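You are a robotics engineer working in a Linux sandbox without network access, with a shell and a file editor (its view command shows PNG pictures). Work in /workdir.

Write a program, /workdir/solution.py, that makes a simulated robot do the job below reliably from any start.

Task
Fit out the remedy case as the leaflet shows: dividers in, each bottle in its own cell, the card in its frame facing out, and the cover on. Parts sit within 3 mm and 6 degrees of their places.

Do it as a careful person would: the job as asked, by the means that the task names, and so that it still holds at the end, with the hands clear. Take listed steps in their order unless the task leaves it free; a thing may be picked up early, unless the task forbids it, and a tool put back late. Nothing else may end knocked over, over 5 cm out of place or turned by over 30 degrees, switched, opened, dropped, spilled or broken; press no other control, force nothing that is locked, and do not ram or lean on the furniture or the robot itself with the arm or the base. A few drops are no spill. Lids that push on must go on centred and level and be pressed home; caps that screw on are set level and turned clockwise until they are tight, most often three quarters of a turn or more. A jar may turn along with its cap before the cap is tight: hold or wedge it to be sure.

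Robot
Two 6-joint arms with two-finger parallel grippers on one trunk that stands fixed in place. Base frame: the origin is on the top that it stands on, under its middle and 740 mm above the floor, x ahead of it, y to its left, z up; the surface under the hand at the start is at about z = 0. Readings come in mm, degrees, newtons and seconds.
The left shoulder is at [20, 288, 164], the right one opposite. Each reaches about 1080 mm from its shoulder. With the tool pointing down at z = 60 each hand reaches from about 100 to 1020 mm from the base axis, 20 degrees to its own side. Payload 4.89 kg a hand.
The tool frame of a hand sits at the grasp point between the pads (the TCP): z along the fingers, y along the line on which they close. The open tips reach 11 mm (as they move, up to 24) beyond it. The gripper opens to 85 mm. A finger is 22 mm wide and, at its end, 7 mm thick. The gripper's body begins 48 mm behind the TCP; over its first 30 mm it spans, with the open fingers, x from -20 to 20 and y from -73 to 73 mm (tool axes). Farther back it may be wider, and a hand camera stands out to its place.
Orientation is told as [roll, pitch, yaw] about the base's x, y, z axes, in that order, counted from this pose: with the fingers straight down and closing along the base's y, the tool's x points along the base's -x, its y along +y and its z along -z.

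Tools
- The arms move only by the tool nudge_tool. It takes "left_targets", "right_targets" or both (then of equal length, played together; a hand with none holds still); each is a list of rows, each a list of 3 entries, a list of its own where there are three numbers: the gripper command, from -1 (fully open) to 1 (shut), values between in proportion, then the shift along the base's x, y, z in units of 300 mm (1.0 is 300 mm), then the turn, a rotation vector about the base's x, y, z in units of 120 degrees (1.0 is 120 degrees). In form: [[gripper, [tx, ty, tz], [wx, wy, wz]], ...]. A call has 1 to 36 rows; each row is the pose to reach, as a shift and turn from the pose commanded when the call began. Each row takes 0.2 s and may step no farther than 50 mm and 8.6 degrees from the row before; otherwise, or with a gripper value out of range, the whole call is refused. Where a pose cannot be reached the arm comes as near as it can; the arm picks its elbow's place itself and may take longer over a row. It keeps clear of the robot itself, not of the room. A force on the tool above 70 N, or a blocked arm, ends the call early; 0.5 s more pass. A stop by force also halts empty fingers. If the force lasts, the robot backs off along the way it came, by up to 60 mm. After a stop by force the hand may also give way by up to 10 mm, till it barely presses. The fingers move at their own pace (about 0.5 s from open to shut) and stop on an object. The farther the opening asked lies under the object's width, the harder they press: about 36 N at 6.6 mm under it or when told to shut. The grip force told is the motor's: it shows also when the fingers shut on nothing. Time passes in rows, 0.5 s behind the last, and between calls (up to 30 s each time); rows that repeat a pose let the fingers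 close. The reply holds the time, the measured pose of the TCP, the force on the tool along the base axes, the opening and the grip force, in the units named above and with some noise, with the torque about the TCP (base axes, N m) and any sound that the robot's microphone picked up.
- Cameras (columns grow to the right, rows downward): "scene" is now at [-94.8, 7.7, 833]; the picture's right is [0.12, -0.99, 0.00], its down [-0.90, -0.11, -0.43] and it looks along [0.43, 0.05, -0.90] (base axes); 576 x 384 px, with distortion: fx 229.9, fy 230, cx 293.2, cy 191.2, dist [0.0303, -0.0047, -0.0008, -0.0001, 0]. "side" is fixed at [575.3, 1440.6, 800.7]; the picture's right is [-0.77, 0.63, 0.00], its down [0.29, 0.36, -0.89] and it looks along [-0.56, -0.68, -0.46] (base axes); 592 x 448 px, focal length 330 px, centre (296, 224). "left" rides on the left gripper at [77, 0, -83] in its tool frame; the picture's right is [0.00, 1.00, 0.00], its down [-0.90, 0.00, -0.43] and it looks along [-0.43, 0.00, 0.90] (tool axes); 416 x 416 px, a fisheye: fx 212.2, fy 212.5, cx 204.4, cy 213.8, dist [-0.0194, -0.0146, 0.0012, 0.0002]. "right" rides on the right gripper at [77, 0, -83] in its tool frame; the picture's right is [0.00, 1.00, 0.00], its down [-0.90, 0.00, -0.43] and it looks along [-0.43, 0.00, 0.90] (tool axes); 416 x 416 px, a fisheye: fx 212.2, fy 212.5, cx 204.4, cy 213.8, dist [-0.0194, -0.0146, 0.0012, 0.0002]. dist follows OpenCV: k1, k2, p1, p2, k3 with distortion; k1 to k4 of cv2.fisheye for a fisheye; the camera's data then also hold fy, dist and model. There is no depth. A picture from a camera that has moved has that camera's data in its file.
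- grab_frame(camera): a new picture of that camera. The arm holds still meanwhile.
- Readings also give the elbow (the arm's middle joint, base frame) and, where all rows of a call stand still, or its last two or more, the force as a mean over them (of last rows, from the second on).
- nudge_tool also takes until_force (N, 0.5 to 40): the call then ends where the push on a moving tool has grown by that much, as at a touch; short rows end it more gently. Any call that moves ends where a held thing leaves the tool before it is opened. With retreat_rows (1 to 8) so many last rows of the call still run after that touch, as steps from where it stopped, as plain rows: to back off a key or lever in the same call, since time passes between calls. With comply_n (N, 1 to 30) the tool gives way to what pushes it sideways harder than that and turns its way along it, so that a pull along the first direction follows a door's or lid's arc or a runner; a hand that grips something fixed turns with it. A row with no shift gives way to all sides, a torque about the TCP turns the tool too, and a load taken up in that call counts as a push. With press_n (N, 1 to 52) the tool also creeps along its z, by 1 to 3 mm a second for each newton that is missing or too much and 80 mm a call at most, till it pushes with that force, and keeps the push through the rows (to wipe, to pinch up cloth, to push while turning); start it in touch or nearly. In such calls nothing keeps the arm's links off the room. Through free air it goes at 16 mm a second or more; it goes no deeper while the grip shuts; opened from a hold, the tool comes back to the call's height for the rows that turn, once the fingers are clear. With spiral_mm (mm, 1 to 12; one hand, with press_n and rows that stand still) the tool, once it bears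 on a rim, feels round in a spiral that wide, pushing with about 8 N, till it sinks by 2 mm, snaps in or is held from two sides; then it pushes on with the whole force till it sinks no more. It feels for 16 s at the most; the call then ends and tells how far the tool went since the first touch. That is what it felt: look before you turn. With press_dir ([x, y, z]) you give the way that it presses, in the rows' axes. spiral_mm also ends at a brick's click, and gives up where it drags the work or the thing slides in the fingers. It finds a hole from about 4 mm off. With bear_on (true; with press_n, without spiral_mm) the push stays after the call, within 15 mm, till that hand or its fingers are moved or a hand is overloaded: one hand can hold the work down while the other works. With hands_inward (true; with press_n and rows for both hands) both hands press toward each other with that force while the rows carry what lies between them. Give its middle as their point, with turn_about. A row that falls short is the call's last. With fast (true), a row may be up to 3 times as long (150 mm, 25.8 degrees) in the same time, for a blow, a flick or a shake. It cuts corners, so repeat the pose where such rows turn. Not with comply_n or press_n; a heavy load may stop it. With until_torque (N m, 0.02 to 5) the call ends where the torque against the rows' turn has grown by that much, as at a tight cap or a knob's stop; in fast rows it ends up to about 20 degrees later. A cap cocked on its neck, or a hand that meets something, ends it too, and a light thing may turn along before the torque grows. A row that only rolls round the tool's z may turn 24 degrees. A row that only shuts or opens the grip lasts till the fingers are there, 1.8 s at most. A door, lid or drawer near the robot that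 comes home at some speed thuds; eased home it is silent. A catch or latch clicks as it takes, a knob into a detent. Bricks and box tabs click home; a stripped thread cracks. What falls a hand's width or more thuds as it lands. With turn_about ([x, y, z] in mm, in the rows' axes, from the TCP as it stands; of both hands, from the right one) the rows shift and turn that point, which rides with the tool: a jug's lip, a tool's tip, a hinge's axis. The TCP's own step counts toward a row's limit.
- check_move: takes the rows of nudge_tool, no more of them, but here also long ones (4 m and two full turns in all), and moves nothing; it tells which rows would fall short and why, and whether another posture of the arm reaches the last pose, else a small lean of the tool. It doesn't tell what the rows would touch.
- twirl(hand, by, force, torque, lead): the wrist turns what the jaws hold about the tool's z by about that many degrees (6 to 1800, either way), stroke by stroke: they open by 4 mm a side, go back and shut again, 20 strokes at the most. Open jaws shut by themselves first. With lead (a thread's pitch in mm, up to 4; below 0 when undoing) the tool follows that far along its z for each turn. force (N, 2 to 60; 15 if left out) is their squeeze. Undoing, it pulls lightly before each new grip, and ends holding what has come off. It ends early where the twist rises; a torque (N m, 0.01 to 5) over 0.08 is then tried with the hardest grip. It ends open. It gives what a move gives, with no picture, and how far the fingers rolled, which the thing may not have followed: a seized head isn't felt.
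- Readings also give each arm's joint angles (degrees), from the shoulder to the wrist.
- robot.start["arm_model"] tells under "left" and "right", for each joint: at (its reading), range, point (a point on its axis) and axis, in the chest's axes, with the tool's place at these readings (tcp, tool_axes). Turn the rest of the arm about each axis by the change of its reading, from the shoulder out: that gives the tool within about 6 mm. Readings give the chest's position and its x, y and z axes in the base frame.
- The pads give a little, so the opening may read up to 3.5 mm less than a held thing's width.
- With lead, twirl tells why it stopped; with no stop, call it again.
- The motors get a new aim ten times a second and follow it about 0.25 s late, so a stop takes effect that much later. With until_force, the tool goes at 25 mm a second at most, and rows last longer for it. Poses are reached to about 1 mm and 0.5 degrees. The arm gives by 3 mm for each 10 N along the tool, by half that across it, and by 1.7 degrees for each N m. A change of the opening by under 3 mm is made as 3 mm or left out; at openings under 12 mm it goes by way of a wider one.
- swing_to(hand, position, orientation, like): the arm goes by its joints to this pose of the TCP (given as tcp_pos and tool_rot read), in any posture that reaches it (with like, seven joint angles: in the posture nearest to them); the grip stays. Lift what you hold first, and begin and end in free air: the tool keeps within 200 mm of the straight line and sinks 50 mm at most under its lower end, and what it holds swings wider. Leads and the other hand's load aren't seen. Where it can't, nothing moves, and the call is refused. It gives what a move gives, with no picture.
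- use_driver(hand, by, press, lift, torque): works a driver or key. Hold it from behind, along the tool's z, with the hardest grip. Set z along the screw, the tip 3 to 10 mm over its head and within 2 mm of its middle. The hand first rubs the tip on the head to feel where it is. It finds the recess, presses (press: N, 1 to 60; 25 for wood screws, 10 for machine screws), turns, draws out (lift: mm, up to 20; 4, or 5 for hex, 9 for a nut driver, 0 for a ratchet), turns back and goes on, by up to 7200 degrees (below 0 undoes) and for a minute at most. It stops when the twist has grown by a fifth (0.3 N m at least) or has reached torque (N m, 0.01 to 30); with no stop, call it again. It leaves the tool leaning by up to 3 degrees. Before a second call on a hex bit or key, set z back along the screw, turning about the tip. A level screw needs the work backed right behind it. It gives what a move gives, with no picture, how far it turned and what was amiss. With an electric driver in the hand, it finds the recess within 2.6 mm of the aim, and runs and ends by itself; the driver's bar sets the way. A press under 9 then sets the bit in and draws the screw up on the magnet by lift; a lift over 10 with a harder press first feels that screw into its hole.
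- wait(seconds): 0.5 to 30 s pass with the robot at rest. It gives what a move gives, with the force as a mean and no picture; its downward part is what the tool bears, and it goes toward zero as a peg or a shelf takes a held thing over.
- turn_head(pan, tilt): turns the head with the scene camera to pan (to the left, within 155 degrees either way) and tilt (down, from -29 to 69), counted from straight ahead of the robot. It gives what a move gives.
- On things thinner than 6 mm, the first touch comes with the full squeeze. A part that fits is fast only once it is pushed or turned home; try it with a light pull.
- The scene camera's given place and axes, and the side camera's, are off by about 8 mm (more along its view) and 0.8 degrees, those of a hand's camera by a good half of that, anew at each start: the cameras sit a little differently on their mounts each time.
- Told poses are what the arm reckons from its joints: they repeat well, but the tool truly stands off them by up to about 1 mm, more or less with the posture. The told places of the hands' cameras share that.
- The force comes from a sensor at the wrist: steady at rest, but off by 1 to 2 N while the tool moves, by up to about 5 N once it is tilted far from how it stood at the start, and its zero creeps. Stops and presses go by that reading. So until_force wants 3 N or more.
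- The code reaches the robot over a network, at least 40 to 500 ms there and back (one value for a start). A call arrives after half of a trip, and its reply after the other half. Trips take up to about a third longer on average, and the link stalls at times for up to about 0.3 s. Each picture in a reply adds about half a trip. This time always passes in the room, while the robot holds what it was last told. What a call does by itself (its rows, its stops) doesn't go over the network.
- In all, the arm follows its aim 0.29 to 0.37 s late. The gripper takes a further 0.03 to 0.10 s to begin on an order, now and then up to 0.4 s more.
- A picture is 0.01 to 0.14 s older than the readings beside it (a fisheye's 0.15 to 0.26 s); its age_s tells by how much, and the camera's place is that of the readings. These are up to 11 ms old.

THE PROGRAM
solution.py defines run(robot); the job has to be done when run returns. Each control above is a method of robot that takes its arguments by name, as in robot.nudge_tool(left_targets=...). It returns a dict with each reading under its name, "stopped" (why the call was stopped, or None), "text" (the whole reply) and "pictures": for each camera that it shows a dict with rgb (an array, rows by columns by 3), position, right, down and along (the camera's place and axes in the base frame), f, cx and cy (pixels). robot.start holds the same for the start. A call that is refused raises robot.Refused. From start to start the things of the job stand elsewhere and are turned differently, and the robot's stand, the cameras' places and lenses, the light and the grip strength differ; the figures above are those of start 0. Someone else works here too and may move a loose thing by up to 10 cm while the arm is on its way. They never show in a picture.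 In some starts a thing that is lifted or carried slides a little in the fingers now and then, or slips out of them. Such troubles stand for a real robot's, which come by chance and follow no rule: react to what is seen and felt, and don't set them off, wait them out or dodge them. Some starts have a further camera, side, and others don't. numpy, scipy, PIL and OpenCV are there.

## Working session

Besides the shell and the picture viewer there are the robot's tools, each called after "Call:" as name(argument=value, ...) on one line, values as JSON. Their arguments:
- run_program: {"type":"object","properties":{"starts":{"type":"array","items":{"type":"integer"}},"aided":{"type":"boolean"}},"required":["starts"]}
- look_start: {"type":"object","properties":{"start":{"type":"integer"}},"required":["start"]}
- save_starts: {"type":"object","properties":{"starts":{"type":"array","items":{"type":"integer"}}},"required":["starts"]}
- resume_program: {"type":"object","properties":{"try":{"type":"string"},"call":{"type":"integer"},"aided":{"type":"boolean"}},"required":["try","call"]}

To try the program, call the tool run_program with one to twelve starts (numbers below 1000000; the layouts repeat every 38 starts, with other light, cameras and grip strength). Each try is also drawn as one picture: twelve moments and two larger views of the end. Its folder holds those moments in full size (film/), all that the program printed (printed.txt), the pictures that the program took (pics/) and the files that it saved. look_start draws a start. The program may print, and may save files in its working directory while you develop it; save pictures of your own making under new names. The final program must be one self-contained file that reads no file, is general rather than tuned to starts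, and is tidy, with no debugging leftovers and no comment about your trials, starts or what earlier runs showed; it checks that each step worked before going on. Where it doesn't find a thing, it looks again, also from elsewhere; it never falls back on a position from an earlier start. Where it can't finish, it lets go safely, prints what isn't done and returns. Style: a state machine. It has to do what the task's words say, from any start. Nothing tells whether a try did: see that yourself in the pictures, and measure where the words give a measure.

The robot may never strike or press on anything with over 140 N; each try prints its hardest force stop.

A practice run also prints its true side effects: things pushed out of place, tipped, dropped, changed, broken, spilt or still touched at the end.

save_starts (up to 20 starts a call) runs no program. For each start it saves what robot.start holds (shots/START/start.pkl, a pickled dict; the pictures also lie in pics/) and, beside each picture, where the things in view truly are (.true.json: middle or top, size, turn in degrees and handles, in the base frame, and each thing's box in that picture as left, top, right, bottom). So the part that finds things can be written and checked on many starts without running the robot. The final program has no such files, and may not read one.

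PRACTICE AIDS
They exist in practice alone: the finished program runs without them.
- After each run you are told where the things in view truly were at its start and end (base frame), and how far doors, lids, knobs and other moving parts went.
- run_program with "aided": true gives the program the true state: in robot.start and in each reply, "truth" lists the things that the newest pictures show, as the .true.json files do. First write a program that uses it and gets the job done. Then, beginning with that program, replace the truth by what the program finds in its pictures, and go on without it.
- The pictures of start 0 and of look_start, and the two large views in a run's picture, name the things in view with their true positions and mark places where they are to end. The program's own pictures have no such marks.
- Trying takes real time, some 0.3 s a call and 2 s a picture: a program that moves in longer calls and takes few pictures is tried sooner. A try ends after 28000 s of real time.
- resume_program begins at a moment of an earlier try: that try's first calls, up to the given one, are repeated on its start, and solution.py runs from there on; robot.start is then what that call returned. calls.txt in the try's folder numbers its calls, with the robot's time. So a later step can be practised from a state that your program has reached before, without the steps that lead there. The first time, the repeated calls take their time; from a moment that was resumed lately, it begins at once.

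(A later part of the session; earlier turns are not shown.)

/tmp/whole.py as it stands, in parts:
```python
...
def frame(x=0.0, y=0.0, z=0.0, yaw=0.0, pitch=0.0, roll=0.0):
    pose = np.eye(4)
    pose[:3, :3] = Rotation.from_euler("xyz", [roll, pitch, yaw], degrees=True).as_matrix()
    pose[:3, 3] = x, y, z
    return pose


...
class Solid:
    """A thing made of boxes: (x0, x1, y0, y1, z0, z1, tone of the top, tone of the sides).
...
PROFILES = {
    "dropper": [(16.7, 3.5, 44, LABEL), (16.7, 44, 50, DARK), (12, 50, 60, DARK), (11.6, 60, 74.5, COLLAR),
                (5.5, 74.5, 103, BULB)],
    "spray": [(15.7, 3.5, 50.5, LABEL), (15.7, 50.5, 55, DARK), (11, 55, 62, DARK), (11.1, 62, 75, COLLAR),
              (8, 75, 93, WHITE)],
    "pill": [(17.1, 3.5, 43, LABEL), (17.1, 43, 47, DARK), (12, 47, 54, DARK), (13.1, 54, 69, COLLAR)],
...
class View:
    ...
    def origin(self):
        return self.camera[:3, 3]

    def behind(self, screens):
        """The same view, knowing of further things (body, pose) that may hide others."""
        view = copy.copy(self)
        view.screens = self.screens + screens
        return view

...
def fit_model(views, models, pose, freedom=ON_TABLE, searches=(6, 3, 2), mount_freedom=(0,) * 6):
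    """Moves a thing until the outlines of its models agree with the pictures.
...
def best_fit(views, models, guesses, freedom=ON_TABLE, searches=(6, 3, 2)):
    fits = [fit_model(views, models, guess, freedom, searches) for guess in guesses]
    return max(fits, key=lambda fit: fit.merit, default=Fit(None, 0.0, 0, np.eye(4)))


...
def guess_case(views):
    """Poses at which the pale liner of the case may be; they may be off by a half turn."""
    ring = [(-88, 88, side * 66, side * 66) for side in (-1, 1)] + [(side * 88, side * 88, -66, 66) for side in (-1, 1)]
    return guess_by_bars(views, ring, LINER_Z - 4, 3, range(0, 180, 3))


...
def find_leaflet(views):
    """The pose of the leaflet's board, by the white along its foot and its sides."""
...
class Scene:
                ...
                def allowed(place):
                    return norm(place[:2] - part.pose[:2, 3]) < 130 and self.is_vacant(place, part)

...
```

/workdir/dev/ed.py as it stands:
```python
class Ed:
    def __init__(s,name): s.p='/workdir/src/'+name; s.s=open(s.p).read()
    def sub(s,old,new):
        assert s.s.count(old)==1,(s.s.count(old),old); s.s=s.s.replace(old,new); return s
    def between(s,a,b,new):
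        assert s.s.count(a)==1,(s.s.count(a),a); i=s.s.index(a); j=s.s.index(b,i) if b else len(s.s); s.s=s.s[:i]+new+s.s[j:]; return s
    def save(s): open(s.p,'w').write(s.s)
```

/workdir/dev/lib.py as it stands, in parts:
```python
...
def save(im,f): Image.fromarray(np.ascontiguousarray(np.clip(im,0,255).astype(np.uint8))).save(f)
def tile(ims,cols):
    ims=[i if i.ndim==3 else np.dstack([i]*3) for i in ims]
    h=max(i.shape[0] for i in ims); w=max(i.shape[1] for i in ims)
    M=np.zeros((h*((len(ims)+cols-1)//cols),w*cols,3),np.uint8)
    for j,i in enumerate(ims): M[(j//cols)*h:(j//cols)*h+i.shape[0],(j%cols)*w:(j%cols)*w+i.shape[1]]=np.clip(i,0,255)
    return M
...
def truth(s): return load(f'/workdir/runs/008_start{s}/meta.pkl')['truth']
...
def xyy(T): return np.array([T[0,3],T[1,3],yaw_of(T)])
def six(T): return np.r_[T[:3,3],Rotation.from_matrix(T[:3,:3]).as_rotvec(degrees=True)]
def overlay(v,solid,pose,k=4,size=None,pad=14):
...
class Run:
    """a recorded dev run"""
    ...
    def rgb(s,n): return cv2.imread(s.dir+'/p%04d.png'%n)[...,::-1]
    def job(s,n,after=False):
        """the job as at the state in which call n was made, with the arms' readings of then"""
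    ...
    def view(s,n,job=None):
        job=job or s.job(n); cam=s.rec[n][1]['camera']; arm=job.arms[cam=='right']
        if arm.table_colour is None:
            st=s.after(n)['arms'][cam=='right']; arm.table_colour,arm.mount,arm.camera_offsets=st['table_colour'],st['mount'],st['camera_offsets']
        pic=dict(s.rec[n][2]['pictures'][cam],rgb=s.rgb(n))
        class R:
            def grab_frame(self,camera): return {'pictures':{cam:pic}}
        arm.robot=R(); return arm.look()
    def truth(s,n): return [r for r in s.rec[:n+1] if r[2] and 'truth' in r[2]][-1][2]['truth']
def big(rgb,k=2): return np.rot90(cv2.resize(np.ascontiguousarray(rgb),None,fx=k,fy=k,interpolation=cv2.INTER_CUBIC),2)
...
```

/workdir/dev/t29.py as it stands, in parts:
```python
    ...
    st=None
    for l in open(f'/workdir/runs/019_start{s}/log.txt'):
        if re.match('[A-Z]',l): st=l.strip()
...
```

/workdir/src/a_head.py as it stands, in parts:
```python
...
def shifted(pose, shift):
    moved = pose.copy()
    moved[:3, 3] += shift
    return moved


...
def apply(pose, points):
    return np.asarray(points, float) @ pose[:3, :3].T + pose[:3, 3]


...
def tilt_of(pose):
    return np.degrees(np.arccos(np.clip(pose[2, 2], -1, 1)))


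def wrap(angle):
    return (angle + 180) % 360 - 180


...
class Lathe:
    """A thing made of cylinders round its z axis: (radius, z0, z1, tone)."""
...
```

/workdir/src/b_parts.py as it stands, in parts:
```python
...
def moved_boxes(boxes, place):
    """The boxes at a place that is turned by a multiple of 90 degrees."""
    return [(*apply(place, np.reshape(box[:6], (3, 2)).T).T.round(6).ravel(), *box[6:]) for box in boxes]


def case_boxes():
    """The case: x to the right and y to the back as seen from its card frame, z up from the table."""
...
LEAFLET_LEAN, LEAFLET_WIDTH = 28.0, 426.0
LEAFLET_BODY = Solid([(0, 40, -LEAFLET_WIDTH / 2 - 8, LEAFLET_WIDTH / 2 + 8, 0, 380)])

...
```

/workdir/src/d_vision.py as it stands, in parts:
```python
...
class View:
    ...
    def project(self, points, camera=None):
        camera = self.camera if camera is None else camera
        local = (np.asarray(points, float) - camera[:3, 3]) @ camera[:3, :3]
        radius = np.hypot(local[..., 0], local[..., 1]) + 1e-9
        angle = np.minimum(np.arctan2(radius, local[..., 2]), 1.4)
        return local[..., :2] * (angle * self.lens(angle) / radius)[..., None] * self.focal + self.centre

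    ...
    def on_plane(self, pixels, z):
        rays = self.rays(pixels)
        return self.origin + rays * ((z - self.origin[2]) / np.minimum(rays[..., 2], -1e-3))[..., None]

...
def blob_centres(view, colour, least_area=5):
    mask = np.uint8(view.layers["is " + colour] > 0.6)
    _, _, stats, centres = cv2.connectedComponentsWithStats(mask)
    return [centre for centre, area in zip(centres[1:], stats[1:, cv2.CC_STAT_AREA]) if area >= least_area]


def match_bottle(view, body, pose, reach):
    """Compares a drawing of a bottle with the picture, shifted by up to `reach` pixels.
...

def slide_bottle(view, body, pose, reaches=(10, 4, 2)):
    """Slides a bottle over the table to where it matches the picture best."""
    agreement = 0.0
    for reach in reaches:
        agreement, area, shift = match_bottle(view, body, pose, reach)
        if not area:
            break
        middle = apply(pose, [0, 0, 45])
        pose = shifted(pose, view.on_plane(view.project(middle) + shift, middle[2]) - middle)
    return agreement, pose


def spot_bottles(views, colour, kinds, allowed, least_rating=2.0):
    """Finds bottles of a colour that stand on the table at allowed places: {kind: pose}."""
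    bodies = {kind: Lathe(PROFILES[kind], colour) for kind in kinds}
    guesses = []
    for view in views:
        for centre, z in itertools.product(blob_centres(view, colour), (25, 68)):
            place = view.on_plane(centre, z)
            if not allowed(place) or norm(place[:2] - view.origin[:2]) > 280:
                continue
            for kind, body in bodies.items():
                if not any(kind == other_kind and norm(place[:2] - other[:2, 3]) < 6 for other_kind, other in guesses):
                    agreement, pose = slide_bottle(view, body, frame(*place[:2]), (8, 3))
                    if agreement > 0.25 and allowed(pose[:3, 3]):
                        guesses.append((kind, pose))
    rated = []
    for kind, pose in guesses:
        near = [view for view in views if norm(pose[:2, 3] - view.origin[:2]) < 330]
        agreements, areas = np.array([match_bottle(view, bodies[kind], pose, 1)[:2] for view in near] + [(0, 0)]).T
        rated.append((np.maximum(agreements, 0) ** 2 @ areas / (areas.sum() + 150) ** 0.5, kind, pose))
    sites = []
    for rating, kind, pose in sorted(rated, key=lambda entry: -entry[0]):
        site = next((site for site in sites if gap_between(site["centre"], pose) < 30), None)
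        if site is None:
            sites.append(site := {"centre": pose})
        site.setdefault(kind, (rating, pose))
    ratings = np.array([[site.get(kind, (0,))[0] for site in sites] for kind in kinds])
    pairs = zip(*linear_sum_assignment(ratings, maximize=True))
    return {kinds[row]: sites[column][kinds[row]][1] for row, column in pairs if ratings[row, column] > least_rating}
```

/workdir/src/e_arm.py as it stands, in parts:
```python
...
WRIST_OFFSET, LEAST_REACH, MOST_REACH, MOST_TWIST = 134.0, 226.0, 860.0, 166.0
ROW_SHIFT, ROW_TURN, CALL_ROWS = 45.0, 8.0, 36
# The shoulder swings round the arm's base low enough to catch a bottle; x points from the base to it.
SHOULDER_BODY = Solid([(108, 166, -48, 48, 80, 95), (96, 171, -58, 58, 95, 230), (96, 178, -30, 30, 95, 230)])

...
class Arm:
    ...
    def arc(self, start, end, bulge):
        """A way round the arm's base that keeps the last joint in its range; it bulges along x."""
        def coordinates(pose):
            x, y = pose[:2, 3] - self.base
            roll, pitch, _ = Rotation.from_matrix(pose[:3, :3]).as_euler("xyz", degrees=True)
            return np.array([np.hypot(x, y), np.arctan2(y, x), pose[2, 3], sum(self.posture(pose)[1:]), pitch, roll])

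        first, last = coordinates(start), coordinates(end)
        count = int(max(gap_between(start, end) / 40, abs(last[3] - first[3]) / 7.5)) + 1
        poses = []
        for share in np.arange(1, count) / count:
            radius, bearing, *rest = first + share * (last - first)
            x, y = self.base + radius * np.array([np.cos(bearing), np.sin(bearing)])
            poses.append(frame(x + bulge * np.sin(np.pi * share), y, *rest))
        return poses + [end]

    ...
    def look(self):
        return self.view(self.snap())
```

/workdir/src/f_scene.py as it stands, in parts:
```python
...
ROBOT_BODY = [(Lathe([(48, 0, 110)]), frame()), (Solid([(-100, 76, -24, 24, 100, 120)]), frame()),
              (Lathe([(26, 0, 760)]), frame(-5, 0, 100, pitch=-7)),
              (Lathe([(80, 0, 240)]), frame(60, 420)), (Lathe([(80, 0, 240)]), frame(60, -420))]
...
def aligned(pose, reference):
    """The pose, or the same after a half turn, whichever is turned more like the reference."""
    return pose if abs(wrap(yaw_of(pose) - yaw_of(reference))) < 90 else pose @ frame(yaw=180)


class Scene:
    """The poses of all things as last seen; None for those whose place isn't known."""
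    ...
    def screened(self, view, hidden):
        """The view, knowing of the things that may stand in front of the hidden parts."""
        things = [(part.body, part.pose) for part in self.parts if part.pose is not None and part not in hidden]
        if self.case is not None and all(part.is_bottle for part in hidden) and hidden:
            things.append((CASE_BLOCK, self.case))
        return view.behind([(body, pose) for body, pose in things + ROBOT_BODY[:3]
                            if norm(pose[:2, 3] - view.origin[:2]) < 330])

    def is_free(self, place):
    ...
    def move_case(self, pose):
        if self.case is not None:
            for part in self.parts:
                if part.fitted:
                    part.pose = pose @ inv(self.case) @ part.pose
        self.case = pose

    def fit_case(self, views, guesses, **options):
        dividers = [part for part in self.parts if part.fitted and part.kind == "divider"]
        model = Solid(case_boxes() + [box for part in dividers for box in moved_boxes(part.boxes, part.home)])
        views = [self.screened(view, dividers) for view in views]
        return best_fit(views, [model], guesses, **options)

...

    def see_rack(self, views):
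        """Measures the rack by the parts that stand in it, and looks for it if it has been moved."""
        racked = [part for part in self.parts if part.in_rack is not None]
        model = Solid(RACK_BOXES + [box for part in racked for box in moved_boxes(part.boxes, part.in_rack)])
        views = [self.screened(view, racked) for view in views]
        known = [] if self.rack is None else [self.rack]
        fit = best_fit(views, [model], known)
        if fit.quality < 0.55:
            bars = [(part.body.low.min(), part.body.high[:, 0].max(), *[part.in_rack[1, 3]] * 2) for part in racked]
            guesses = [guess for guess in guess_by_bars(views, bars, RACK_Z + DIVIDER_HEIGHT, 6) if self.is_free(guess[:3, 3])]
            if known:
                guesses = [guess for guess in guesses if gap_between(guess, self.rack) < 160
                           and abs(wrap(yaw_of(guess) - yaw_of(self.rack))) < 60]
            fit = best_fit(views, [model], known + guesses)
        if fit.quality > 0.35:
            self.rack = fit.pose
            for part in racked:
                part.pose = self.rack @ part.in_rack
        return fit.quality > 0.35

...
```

View /workdir/v/s31.png

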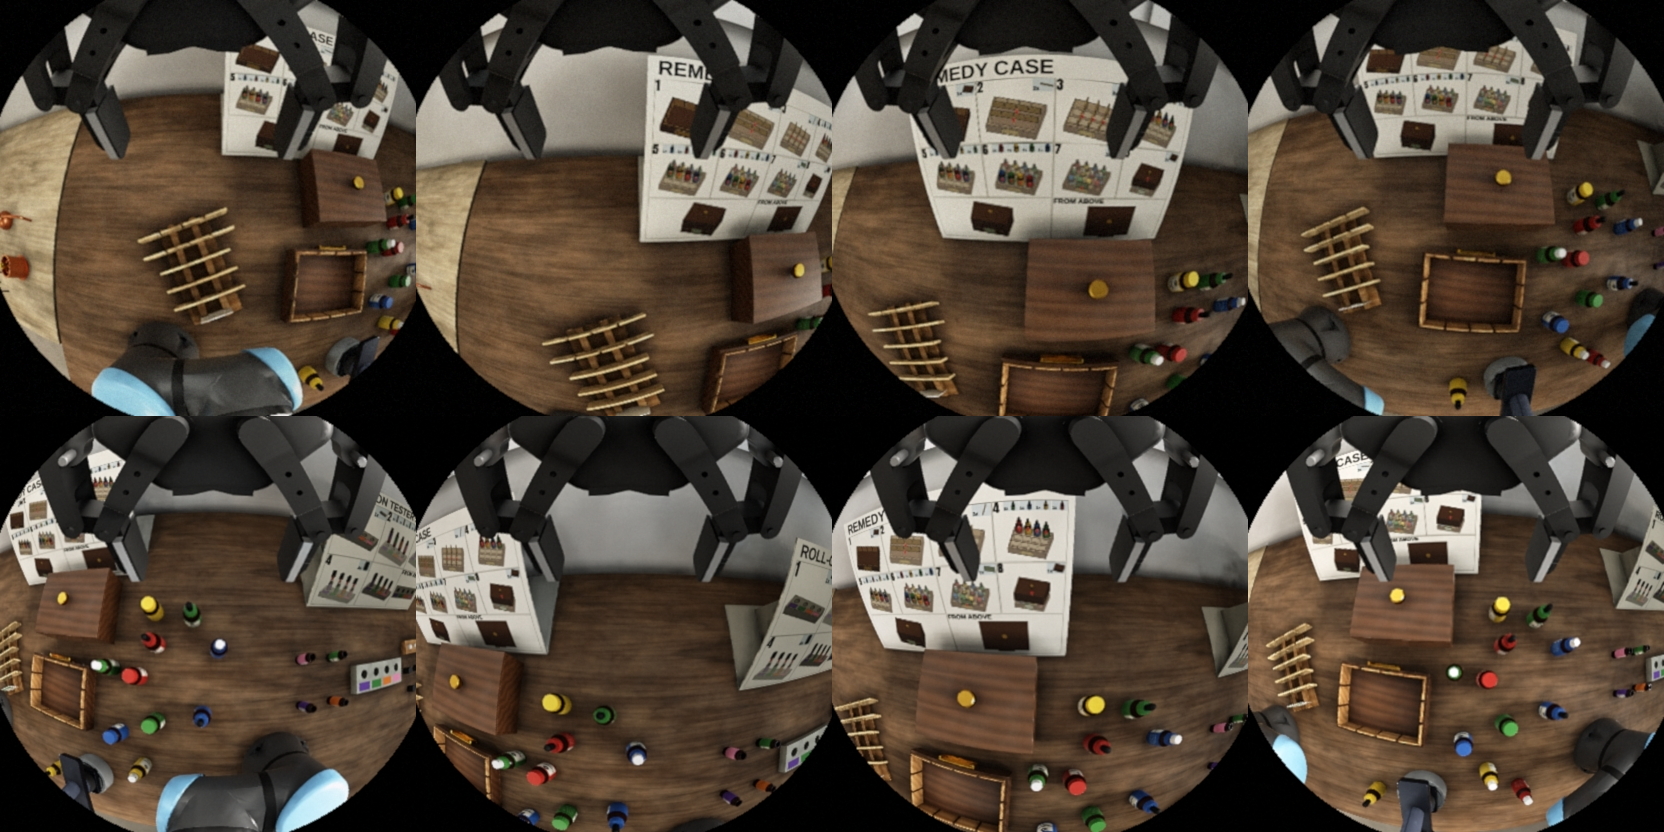

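```bash
cd /workdir/dev; cat > t35.py <<'E'
from lib import *
ims=[]
for name,ns in (('021_start2',(441,445,454)),('021_start21',None),('021_start35',None)):
    r=Run(name)
    if ns is None:
        g=[s[0] for s in r.states if s[1]=='grasp'][17]; pics=[i for i,x in enumerate(r.rec) if x[0]=='grab_frame']
        k=[i for i,p in enumerate(pics) if p>g][0]; ns=(pics[k-1],pics[k],pics[k+2])
    for n in ns:
        j=r.job(n,after=True); v=r.view(n,j); card=j.scene.card
        pose=card.pose if n==ns[0] else j.arm.pose@inv(j.hold)
        f=fit_model([v],card.looks,pose,(4,0.3,0,0,0,0.3),(3,2))
        print(name,n,six(f.pose),f.quality,six(inv(f.pose)@j.arm.pose),[ (t['name'],t['centre']) for t in r.truth(n) if 'card' in t['name']])
        ims.append(overlay(v,card.looks[0],f.pose,k=5 if n!=ns[0] else 7,pad=14))
save(tile(ims,3),'/workdir/v/card.png')
E
python3 t35.py
```

```text
021_start2 441 [176.52 337.03   6.     0.     0.   -75.56] 0.8681434988975525 [ -0.    -0.12 153.9   15.62   0.2  178.5 ] []
021_start2 445 [175.73 338.76   6.    -0.17   0.13 -75.58] 0.5713164210319519 [  4.84   0.31  50.6   15.67  -0.03 179.13] []
021_start2 454 [239.96 152.8   53.1    0.    -0.   -87.08] 0.5315893292427063 [  3.13   0.38  50.4   15.65   0.1  178.91] []
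021_start21 408 [ 190.61  328.44    6.     -0.     -0.   -107.38] 0.96875 [  -1.13   -0.26  153.5     0.16    0.16 -179.52] []
021_start21 412 [ 189.96  326.78    6.     -0.02   -0.16 -107.45] 0.7427469491958618 [  -1.56   -0.08   48.8    -0.      0.   -179.95] []
021_start21 421 [209.15  33.85  52.9    0.    -0.   -92.51] 0.8461538553237915 [   1.36   -0.09   49.     -0.31   -0.   -179.79] []
021_start35 393 [300.48 217.43   6.     0.     0.   -50.39] 0.919320821762085 [   0.74   -0.72  153.5    -0.47    0.16 -179.91] []
021_start35 397 [300.67 217.97   6.     0.01  -0.23 -50.43] 0.6489250659942627 [   0.85   -0.31   50.     -0.     -0.   -179.87] []
021_start35 406 [188.21 -52.28  53.    -0.1    0.02 -23.09] 0.518765389919281 [  0.21  -0.35  49.5    0.     0.   179.89] []
```

View /workdir/v/card.png

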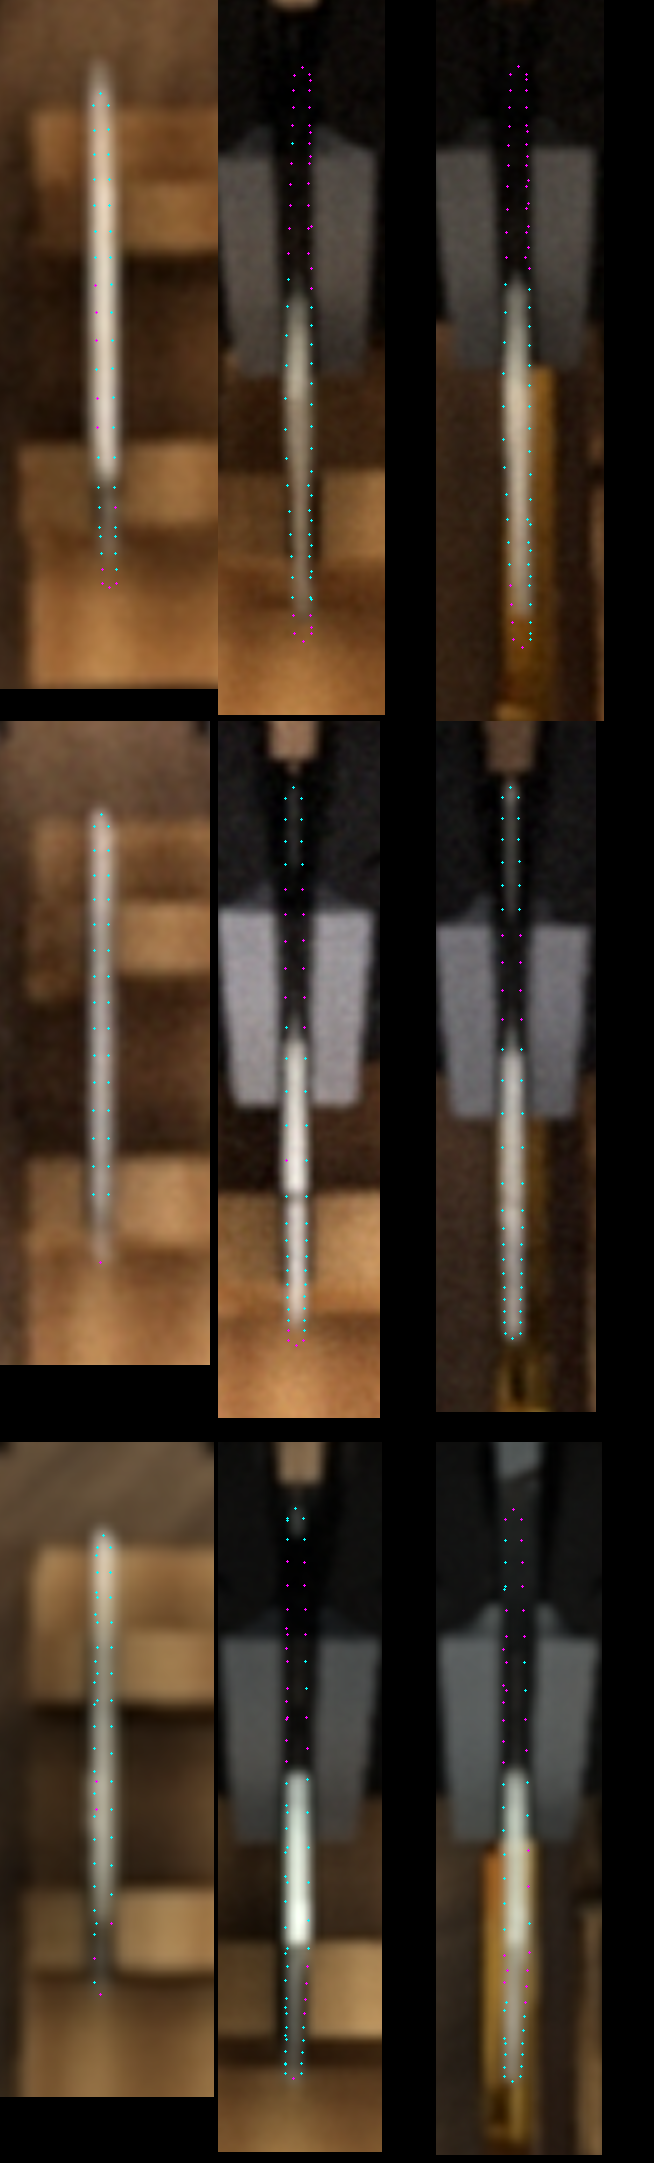

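```bash
cd /workdir; for d in runs/0[12]*; do [ -f $d/log.txt ] && grep -H -B2 -A1 "left the tool" $d/log.txt | grep -E "left the tool|TRUTH|CARRY|INSERT" | sed -E 's/STOP stopped in row ([0-9]+).*(heard=.*)?/row \1 \2/; s/F \[.*\] w/w/; s/runs\///; s/\/log.txt//' | cut -c1-200; done; ls runs | cut -c1-3 | uniq -c | tr '\n' ' '
```

```text
015_start5-CARRY red pill bottle
015_start5:  #438 812s r rows 3  pos [542.9, -274.5, 118.2] rot [-0.1, -0.1, 0.1] w 0.0 row 3 
020_start17-CARRY cover
020_start17:  #452 850s l rows 3  pos [483.3, 150.0, 146.6] rot [0.0, 0.0, -3.5] w 0.0 row 3 
020_start32-CARRY blue pill bottle
020_start32:  #335 587s r rows 3  pos [169.6, -19.5, 117.9] rot [-0.2, 0.0, 60.1] w 0.0 row 3 
021_start3-CARRY blue pill bottle
021_start3:  #345 655s r rows 15  pos [450.9, -43.9, 208.4] rot [-0.5, -0.1, 33.2] w 0.0 row 5 
021_start3-     TRUTH skullcap pill bottle [459.0, -77.0, 75.0] yaw 125.0 -> [484.0, -126.0, 18.0] yaw -153.0 tilt 90
021_start34-CARRY short divider 1
021_start34:  #107 234s l rows 3  pos [261.4, 298.2, 83.4] rot [0.0, 24.0, -67.5] w 0.0 row 3 
021_start36-CARRY green pill bottle
021_start36:  #441 696s r rows 20  pos [312.0, -429.9, 208.4] rot [-0.1, -0.2, -34.7] w 0.0 row 5 
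      1 003       1 004       1 005       1 006       1 007      10 008       1 009       4 010       2 011       1 012       6 013       2 014       2 015       1 016       1 017       1 018      10 019      12 020      12 021 
```

```bash
cd /workdir/dev; cat > t35.py <<'E'
from lib import *
r=Run('021_start34'); r3=Run('021_start3')
print([(t['name'],t['centre'],t['yaw'],t['tilt']) for t in r.truth(115) if 'div' in t['name']])
save(tile([big(r.rgb(112),2),big(r3.rgb([i for i,x in enumerate(r3.rec) if x[0]=='grab_frame' and i>345][6]),2)],2),'/workdir/v/s34.png')
E
python3 t35.py
```

```text
[('long divider', [288.0, 22.0, 24.0], -96.0, 0), ('long divider', [244.0, 27.0, 24.0], -96.0, 0), ('short divider', [192.0, 277.0, 22.0], -68.0, 0), ('short divider', [225.0, 290.0, 22.0], -68.0, 0), ('short divider', [260.0, 305.0, 22.0], -68.0, 8)]
```

View /workdir/v/s34.png

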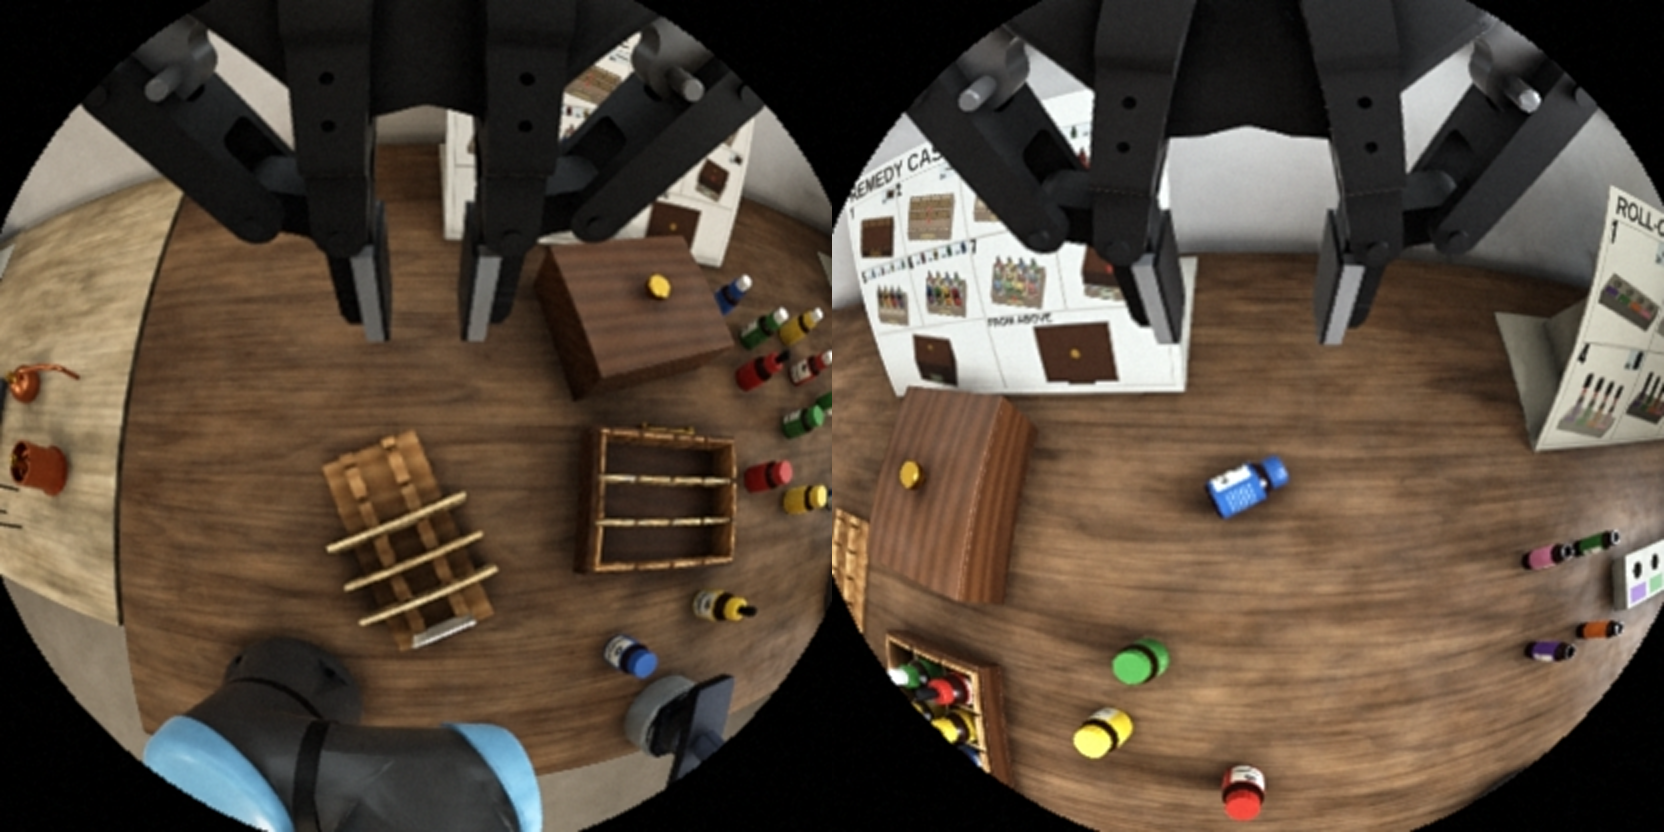

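```bash
cd /workdir/dev; cat > e1.py <<'E'
from ed import Ed
Ed('b_parts.py').sub("LEAFLET_WIDTH / 2 + 8, 0, 380)])","LEAFLET_WIDTH / 2 + 8, 0, 320)])").save()
e=Ed('e_arm.py')
e.sub('''        """A way round the arm's base that keeps the last joint in its range; it bulges along x."""
''','''        """A way round the arm's base that keeps the last joint in its range.

        It bulges along x, but keeps away from the wall behind the table.
        """
''')
e.sub('''        poses = []
        for share in np.arange(1, count) / count:''','''        poses, most_x = [], max(start[0, 3], end[0, 3], SWING_X)
        for share in np.arange(1, count) / count:''')
e.sub("poses.append(frame(x + bulge * np.sin(np.pi * share), y, *rest))","poses.append(frame(min(x + bulge * np.sin(np.pi * share), most_x), y, *rest))")
e.sub("ROW_SHIFT, ROW_TURN, CALL_ROWS = 45.0, 8.0, 36\n","ROW_SHIFT, ROW_TURN, CALL_ROWS = 45.0, 8.0, 36\nSWING_X = 490.0\n")
e.save()
e=Ed('f_scene.py')
e.sub('''        return view.behind([(body, pose) for body, pose in things + ROBOT_BODY[:3]
                            if norm(pose[:2, 3] - view.origin[:2]) < 330])
''','''        near = [(body, pose) for body, pose in things + ROBOT_BODY[:3] if norm(pose[:2, 3] - view.origin[:2]) < 330]
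        return view.behind(near + [(LEAFLET_BODY, self.leaflet)])
''')
e.between("    def fit_case(self","    def see_rack",'''    def fit_case(self, views, guesses=None, **options):
        """Fits the case to the pictures; without guesses it is looked for all over them."""
        dividers = [part for part in self.parts if part.fitted and part.kind == "divider"]
        model = Solid(case_boxes() + [box for part in dividers for box in moved_boxes(part.boxes, part.home)])
        views = [self.screened(view, dividers) for view in views]
        if guesses is None:
            guesses = [guess if self.case is None else aligned(guess, self.case) for guess in guess_case(views)]
        return best_fit(views, [model], guesses, **options)

    def see_case(self, views):
        """Measures the case, and looks for it if it isn't where it was."""
        fits = [] if self.case is None else [self.fit_case(views, [self.case], searches=(5, 2, 2))]
        if not fits or fits[0].quality < 0.6:
            fits += [self.fit_case(views, [fit.pose]) for fit in fits] + [self.fit_case(views)]
        fit = max(fits, key=lambda fit: fit.merit)
        if fit.merit > 0.42:
            self.move_case(fit.pose)
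        return fit.merit > 0.42

''')
e.save()
E
python3 e1.py; cat > t36.py <<'E'
from lib import *
import glob
names=sorted(f.split('/')[-1] for f in glob.glob('/workdir/runs/0[12]*') if os.path.exists(f+'/rec.pkl') and f.split('/')[-1][:3] in ('019','020','021'))
for name in names[int(sys.argv[1])::2]:
    r=Run(name)
    if r.states[0][1]!='survey': continue
    ns=[i for i,x in enumerate(r.rec) if x[0]=='grab_frame'][:8]
    views=[]
    for n in ns:
        j=r.job(n); v=r.view(n,j); cam=r.rec[n][1]['camera']; a=j.arms[cam=='right']; a.mount=np.eye(4); views.append(a.look())
    sc=Scene(); sc.leaflet=find_leaflet(views); t=time.time()
    vs=[sc.screened(v,[]) for v in views]; gs=guess_case(vs)
    fits=[fit_model(vs,[Solid(case_boxes())],g) for g in gs]
    tr=r.rec[0][2]['truth'][0]
    print(name,tr['centre'][:2],tr['yaw'],[(round(f.merit,2),xyy(f.pose).round().tolist()) for f in fits],round(time.time()-t,1),flush=True)
E
(python3 t36.py 0 > /tmp/a.txt &  python3 t36.py 1 > /tmp/b.txt; wait); cat /tmp/a.txt /tmp/b.txt | sed 's/\.0\b//g'
```

```text
019_start0 [257, 46] -86 [(0.53, [259, 46, 94]), (0.3, [248, 199, 3]), (0.25, [246, 241, 1])] 5.9
019_start11 [301, 94] -91 [(0.6, [306, 95, 89]), (0.3, [284, 70, -1]), (0.23, [432, 288, 32])] 6.5
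019_start13 [275, 50] -88 [(0.51, [279, 52, 93]), (0.3, [259, 29, 2]), (0.35, [257, 74, 3])] 6.5
019_start4 [317, 46] -92 [(0.65, [320, 45, 88]), (0.41, [298, 24, 178]), (0.4, [298, 24, -2])] 6.9
019_start7 [225, 94] -89 [(0.61, [228, 93, 91]), (0.39, [207, 71, 1]), (0.33, [249, 115, 1])] 5.9
020_start15 [261, -4] -93 [(0.41, [260, -6, 86]), (0.31, [190, 241, 2]), (0.29, [177, 204, 92])] 5.8
020_start18 [319, -16] -88 [(0.51, [318, -13, 92]), (0.26, [296, 1, 1]), (0.28, [297, -36, -178])] 6.2
020_start21 [291, 25] -93 [(0.45, [291, 18, 88]), (0.27, [264, 269, 163]), (0.34, [271, 51, 178])] 5.6
020_start26 [275, 64] -95 [(0.43, [281, 58, 84]), (0.26, [301, 34, 174]), (0.19, [424, 559, -2])] 5.1
020_start28 [318, 53] -87 [(0.4, [317, 48, 92]), (0.26, [296, 71, 2]), (0.21, [322, 256, 31])] 5.8
020_start30 [277, 165] -177 [(0.43, [281, 160, 4]), (0.29, [304, 139, 93]), (0.26, [306, 355, 149])] 5.8
021_start18 [319, -16] -88 [(0.5, [318, -14, 92]), (0.26, [296, 1, 2]), (0.27, [296, 1, -179])] 6.2
021_start2 [310, 159] -87 [(0.35, [304, 164, 92]), (0.24, [250, 406, 14]), (0.23, [284, 141, 2])] 5.3
021_start3 [191, 196] -179 [(0.53, [187, 186, 1]), (0.32, [215, 340, 91]), (0.57, [187, 186, -179])] 4.7
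021_start31 [207, 78] 85 [(0.42, [198, 85, 85]), (0.26, [262, 312, 21]), (0.31, [551, 218, 90])] 5
021_start35 [216, 25] -23 [(0.53, [215, 27, 158]), (0.35, [226, -0, 67]), (0.21, [420, 569, -1])] 5.4
021_start37 [300, -3] -94 [(0.42, [310, -9, 86]), (0.31, [213, 644, -1]), (0.26, [215, 648, 180])] 5.2
019_start10 [307, 109] -86 [(0.49, [306, 103, 94]), (0.21, [404, 374, 12]), (0.28, [326, 126, 4])] 5.2
019_start12 [290, 110] -94 [(0.55, [290, 113, 86]), (0.35, [270, 136, 175]), (0.22, [642, -37, 92])] 5.8
019_start3 [191, 196] -179 [(0.53, [187, 186, 1]), (0.32, [215, 340, 91]), (0.56, [187, 186, -179])] 5.6
019_start6 [308, 142] -93 [(0.49, [313, 143, 87]), (0.33, [336, 163, 177]), (0.29, [570, -519, 90])] 5.9
019_start9 [294, 13] -106 [(0.46, [301, 11, 74]), (0.23, [302, 240, 12]), (0.32, [283, 39, 164])] 6.9
020_start17 [281, 129] -87 [(0.44, [287, 126, 93]), (0.26, [277, 434, 22]), (0.27, [307, 150, 3])] 5.5
020_start19 [277, 96] -89 [(0.54, [281, 96, 91]), (0.32, [259, 74, 1]), (0.32, [259, 74, -179])] 5.8
020_start25 [306, 40] -90 [(0.45, [306, 41, 90]), (0.21, [290, 271, 31]), (0.31, [327, 19, 0])] 5.3
020_start27 [224, 41] -94 [(0.29, [270, 256, 176]), (0.44, [214, 35, 86]), (0.32, [597, -96, 90])] 5.5
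020_start29 [275, 14] -89 [(0.42, [272, 8, 89]), (0.27, [250, -15, -0]), (0.27, [251, 32, 179])] 5.8
020_start32 [303, 61] -92 [(0.46, [307, 55, 87]), (0.21, [252, 270, 175]), (0.23, [252, 271, -3])] 5.4
021_start19 [277, 96] -89 [(0.54, [281, 96, 91]), (0.32, [259, 74, 1]), (0.32, [259, 74, -179])] 5.9
021_start21 [291, 25] -93 [(0.46, [291, 18, 88]), (0.27, [264, 269, 163]), (0.33, [269, -2, 178])] 6
021_start30 [277, 165] -177 [(0.44, [282, 160, 4]), (0.29, [304, 139, 93]), (0.26, [306, 356, 149])] 5.1
021_start34 [270, 29] 84 [(0.58, [268, 25, 84]), (0.34, [288, 0, 174]), (0.2, [261, 252, 24])] 5.8
021_start36 [218, -63] -94 [(0.47, [217, -66, 87]), (0.28, [238, -89, 176]), (0.27, [238, -89, -4])] 5.7
021_start8 [315, 63] -89 [(0.46, [315, 54, 91]), (0.3, [294, 32, 1]), (0.3, [294, 32, -179])] 6
```

```bash
cd /workdir/dev; cat > e2.py <<'E'
from ed import Ed
e=Ed('d_vision.py')
e.between("def slide_bottle(","    rated = []\n    for kind, pose in guesses:",'''def slide_bottle(view, body, pose, reaches=(10, 4, 2)):
    """Slides a bottle over the table to where it matches the picture best; a lying one is turned as well."""
    agreement = 0.0
    for reach in reaches:
        middle = apply(pose, [0, 0, 45])
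        turns = (0, -1.5 * reach, 1.5 * reach) if is_lying(pose) else (0,)
        options = [frame(*middle, turn) @ shifted(pose, -middle) for turn in turns]
        (agreement, area, shift), pose = max(((match_bottle(view, body, option, reach), option) for option in options),
                                             key=lambda match: match[0][0])
        if not area:
            break
        pose = shifted(pose, view.on_plane(view.project(middle) + shift, middle[2]) - middle)
    return agreement, pose


def guess_bottle(view, body, pixel, may_lie):
    """The poses that a bottle may have if its label or its collar shows at the pixel."""
    poses = [frame(*view.on_plane(pixel, z)[:2]) for z in (25, 68)]
    if may_lie:
        lying = [frame(*view.on_plane(pixel, body.radii[0]), yaw, pitch=90) @ frame(z=-z)
                 for yaw in range(0, 360, 30) for z in (25, 68)]
        poses += heapq.nlargest(1, lying, key=lambda pose: match_bottle(view, body, pose, 8)[0])
    return poses


def spot_bottles(views, colour, kinds, allowed, least_rating=2.0, may_lie=False):
    """Finds bottles of a colour at allowed places on the table: {kind: pose}."""
    bodies = {kind: Lathe(PROFILES[kind], colour) for kind in kinds}
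    guesses = []
    for view, kind in itertools.product(views, kinds):
        def is_plausible(place):
            return allowed(place) and norm(place[:2] - view.origin[:2]) < 280

        for centre in blob_centres(view, colour):
            for guess in guess_bottle(view, bodies[kind], centre, may_lie and is_plausible(view.on_plane(centre, 17))):
                known = any(kind == other_kind and norm(guess - other) < 6 for other_kind, other in guesses)
                if is_plausible(guess[:3, 3]) and not known:
                    agreement, pose = slide_bottle(view, bodies[kind], guess, (8, 3))
                    if agreement > 0.25 and allowed(pose[:3, 3]):
                        guesses.append((kind, pose))
''')
e.save()
Ed('a_head.py').sub('''def wrap(angle):''','''def is_lying(pose):
    return tilt_of(pose) > 45


def wrap(angle):''').save()
E
python3 e2.py; cat > t37.py <<'E'
from lib import *
r=Run('021_start3')
ss=[s[0] for s in r.states if s[1]=='search']
for s0 in ss[:3]:
    ns=[i for i,x in enumerate(r.rec) if x[0]=='grab_frame' and i>s0][:8]
    j=r.job(ns[0]); views=[r.view(n) for n in ns]; sc=j.scene
    for may in (False,True):
        t=time.time()
        f=spot_bottles(views,'blue',['pill'],sc.is_vacant,may_lie=may)
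        for k,p in f.items(): print(may,k,apply(p,[0,0,35]),p[:3,2],[round(match_bottle(v,Lathe(PROFILES[k],'blue'),p,1)[0],2) for v in views],round(time.time()-t,1))
print([t for t in r.truth(ns[-1]) if 'skull' in t['name']])
E
python3 t37.py
```

```text
True pill [ 484.03 -127.01   17.1 ] [ 0.43 -0.9   0.  ] [0.14, 0.06, 0.45, 0.47, 0.78, 0.76, 0.78, 0.75] 1.7
False pill [ 56.79 196.74  35.  ] [0. 0. 1.] [0.44, 0.0, 0.0, -0.73, -0.81, 0.0, 0.0, -0.79] 0.3
True pill [ 484.34 -131.58   17.1 ] [ 0.43 -0.9   0.  ] [0.12, 0.03, 0.41, 0.42, 0.89, 0.7, 0.75, 0.78] 1.5
True pill [ 483.63 -126.53   17.1 ] [ 0.43 -0.9   0.  ] [-0.02, -0.02, 0.29, 0.3, 0.0, 0.78, 0.62, 0.0] 1.1
[{'name': 'skullcap pill bottle', 'centre': [484.0, -126.0, 18.0], 'size': [35.0, 35.0, 70.0], 'yaw': -153.0, 'tilt': 90, 'foot_top_z': [-6.0, 41.0]}]
```

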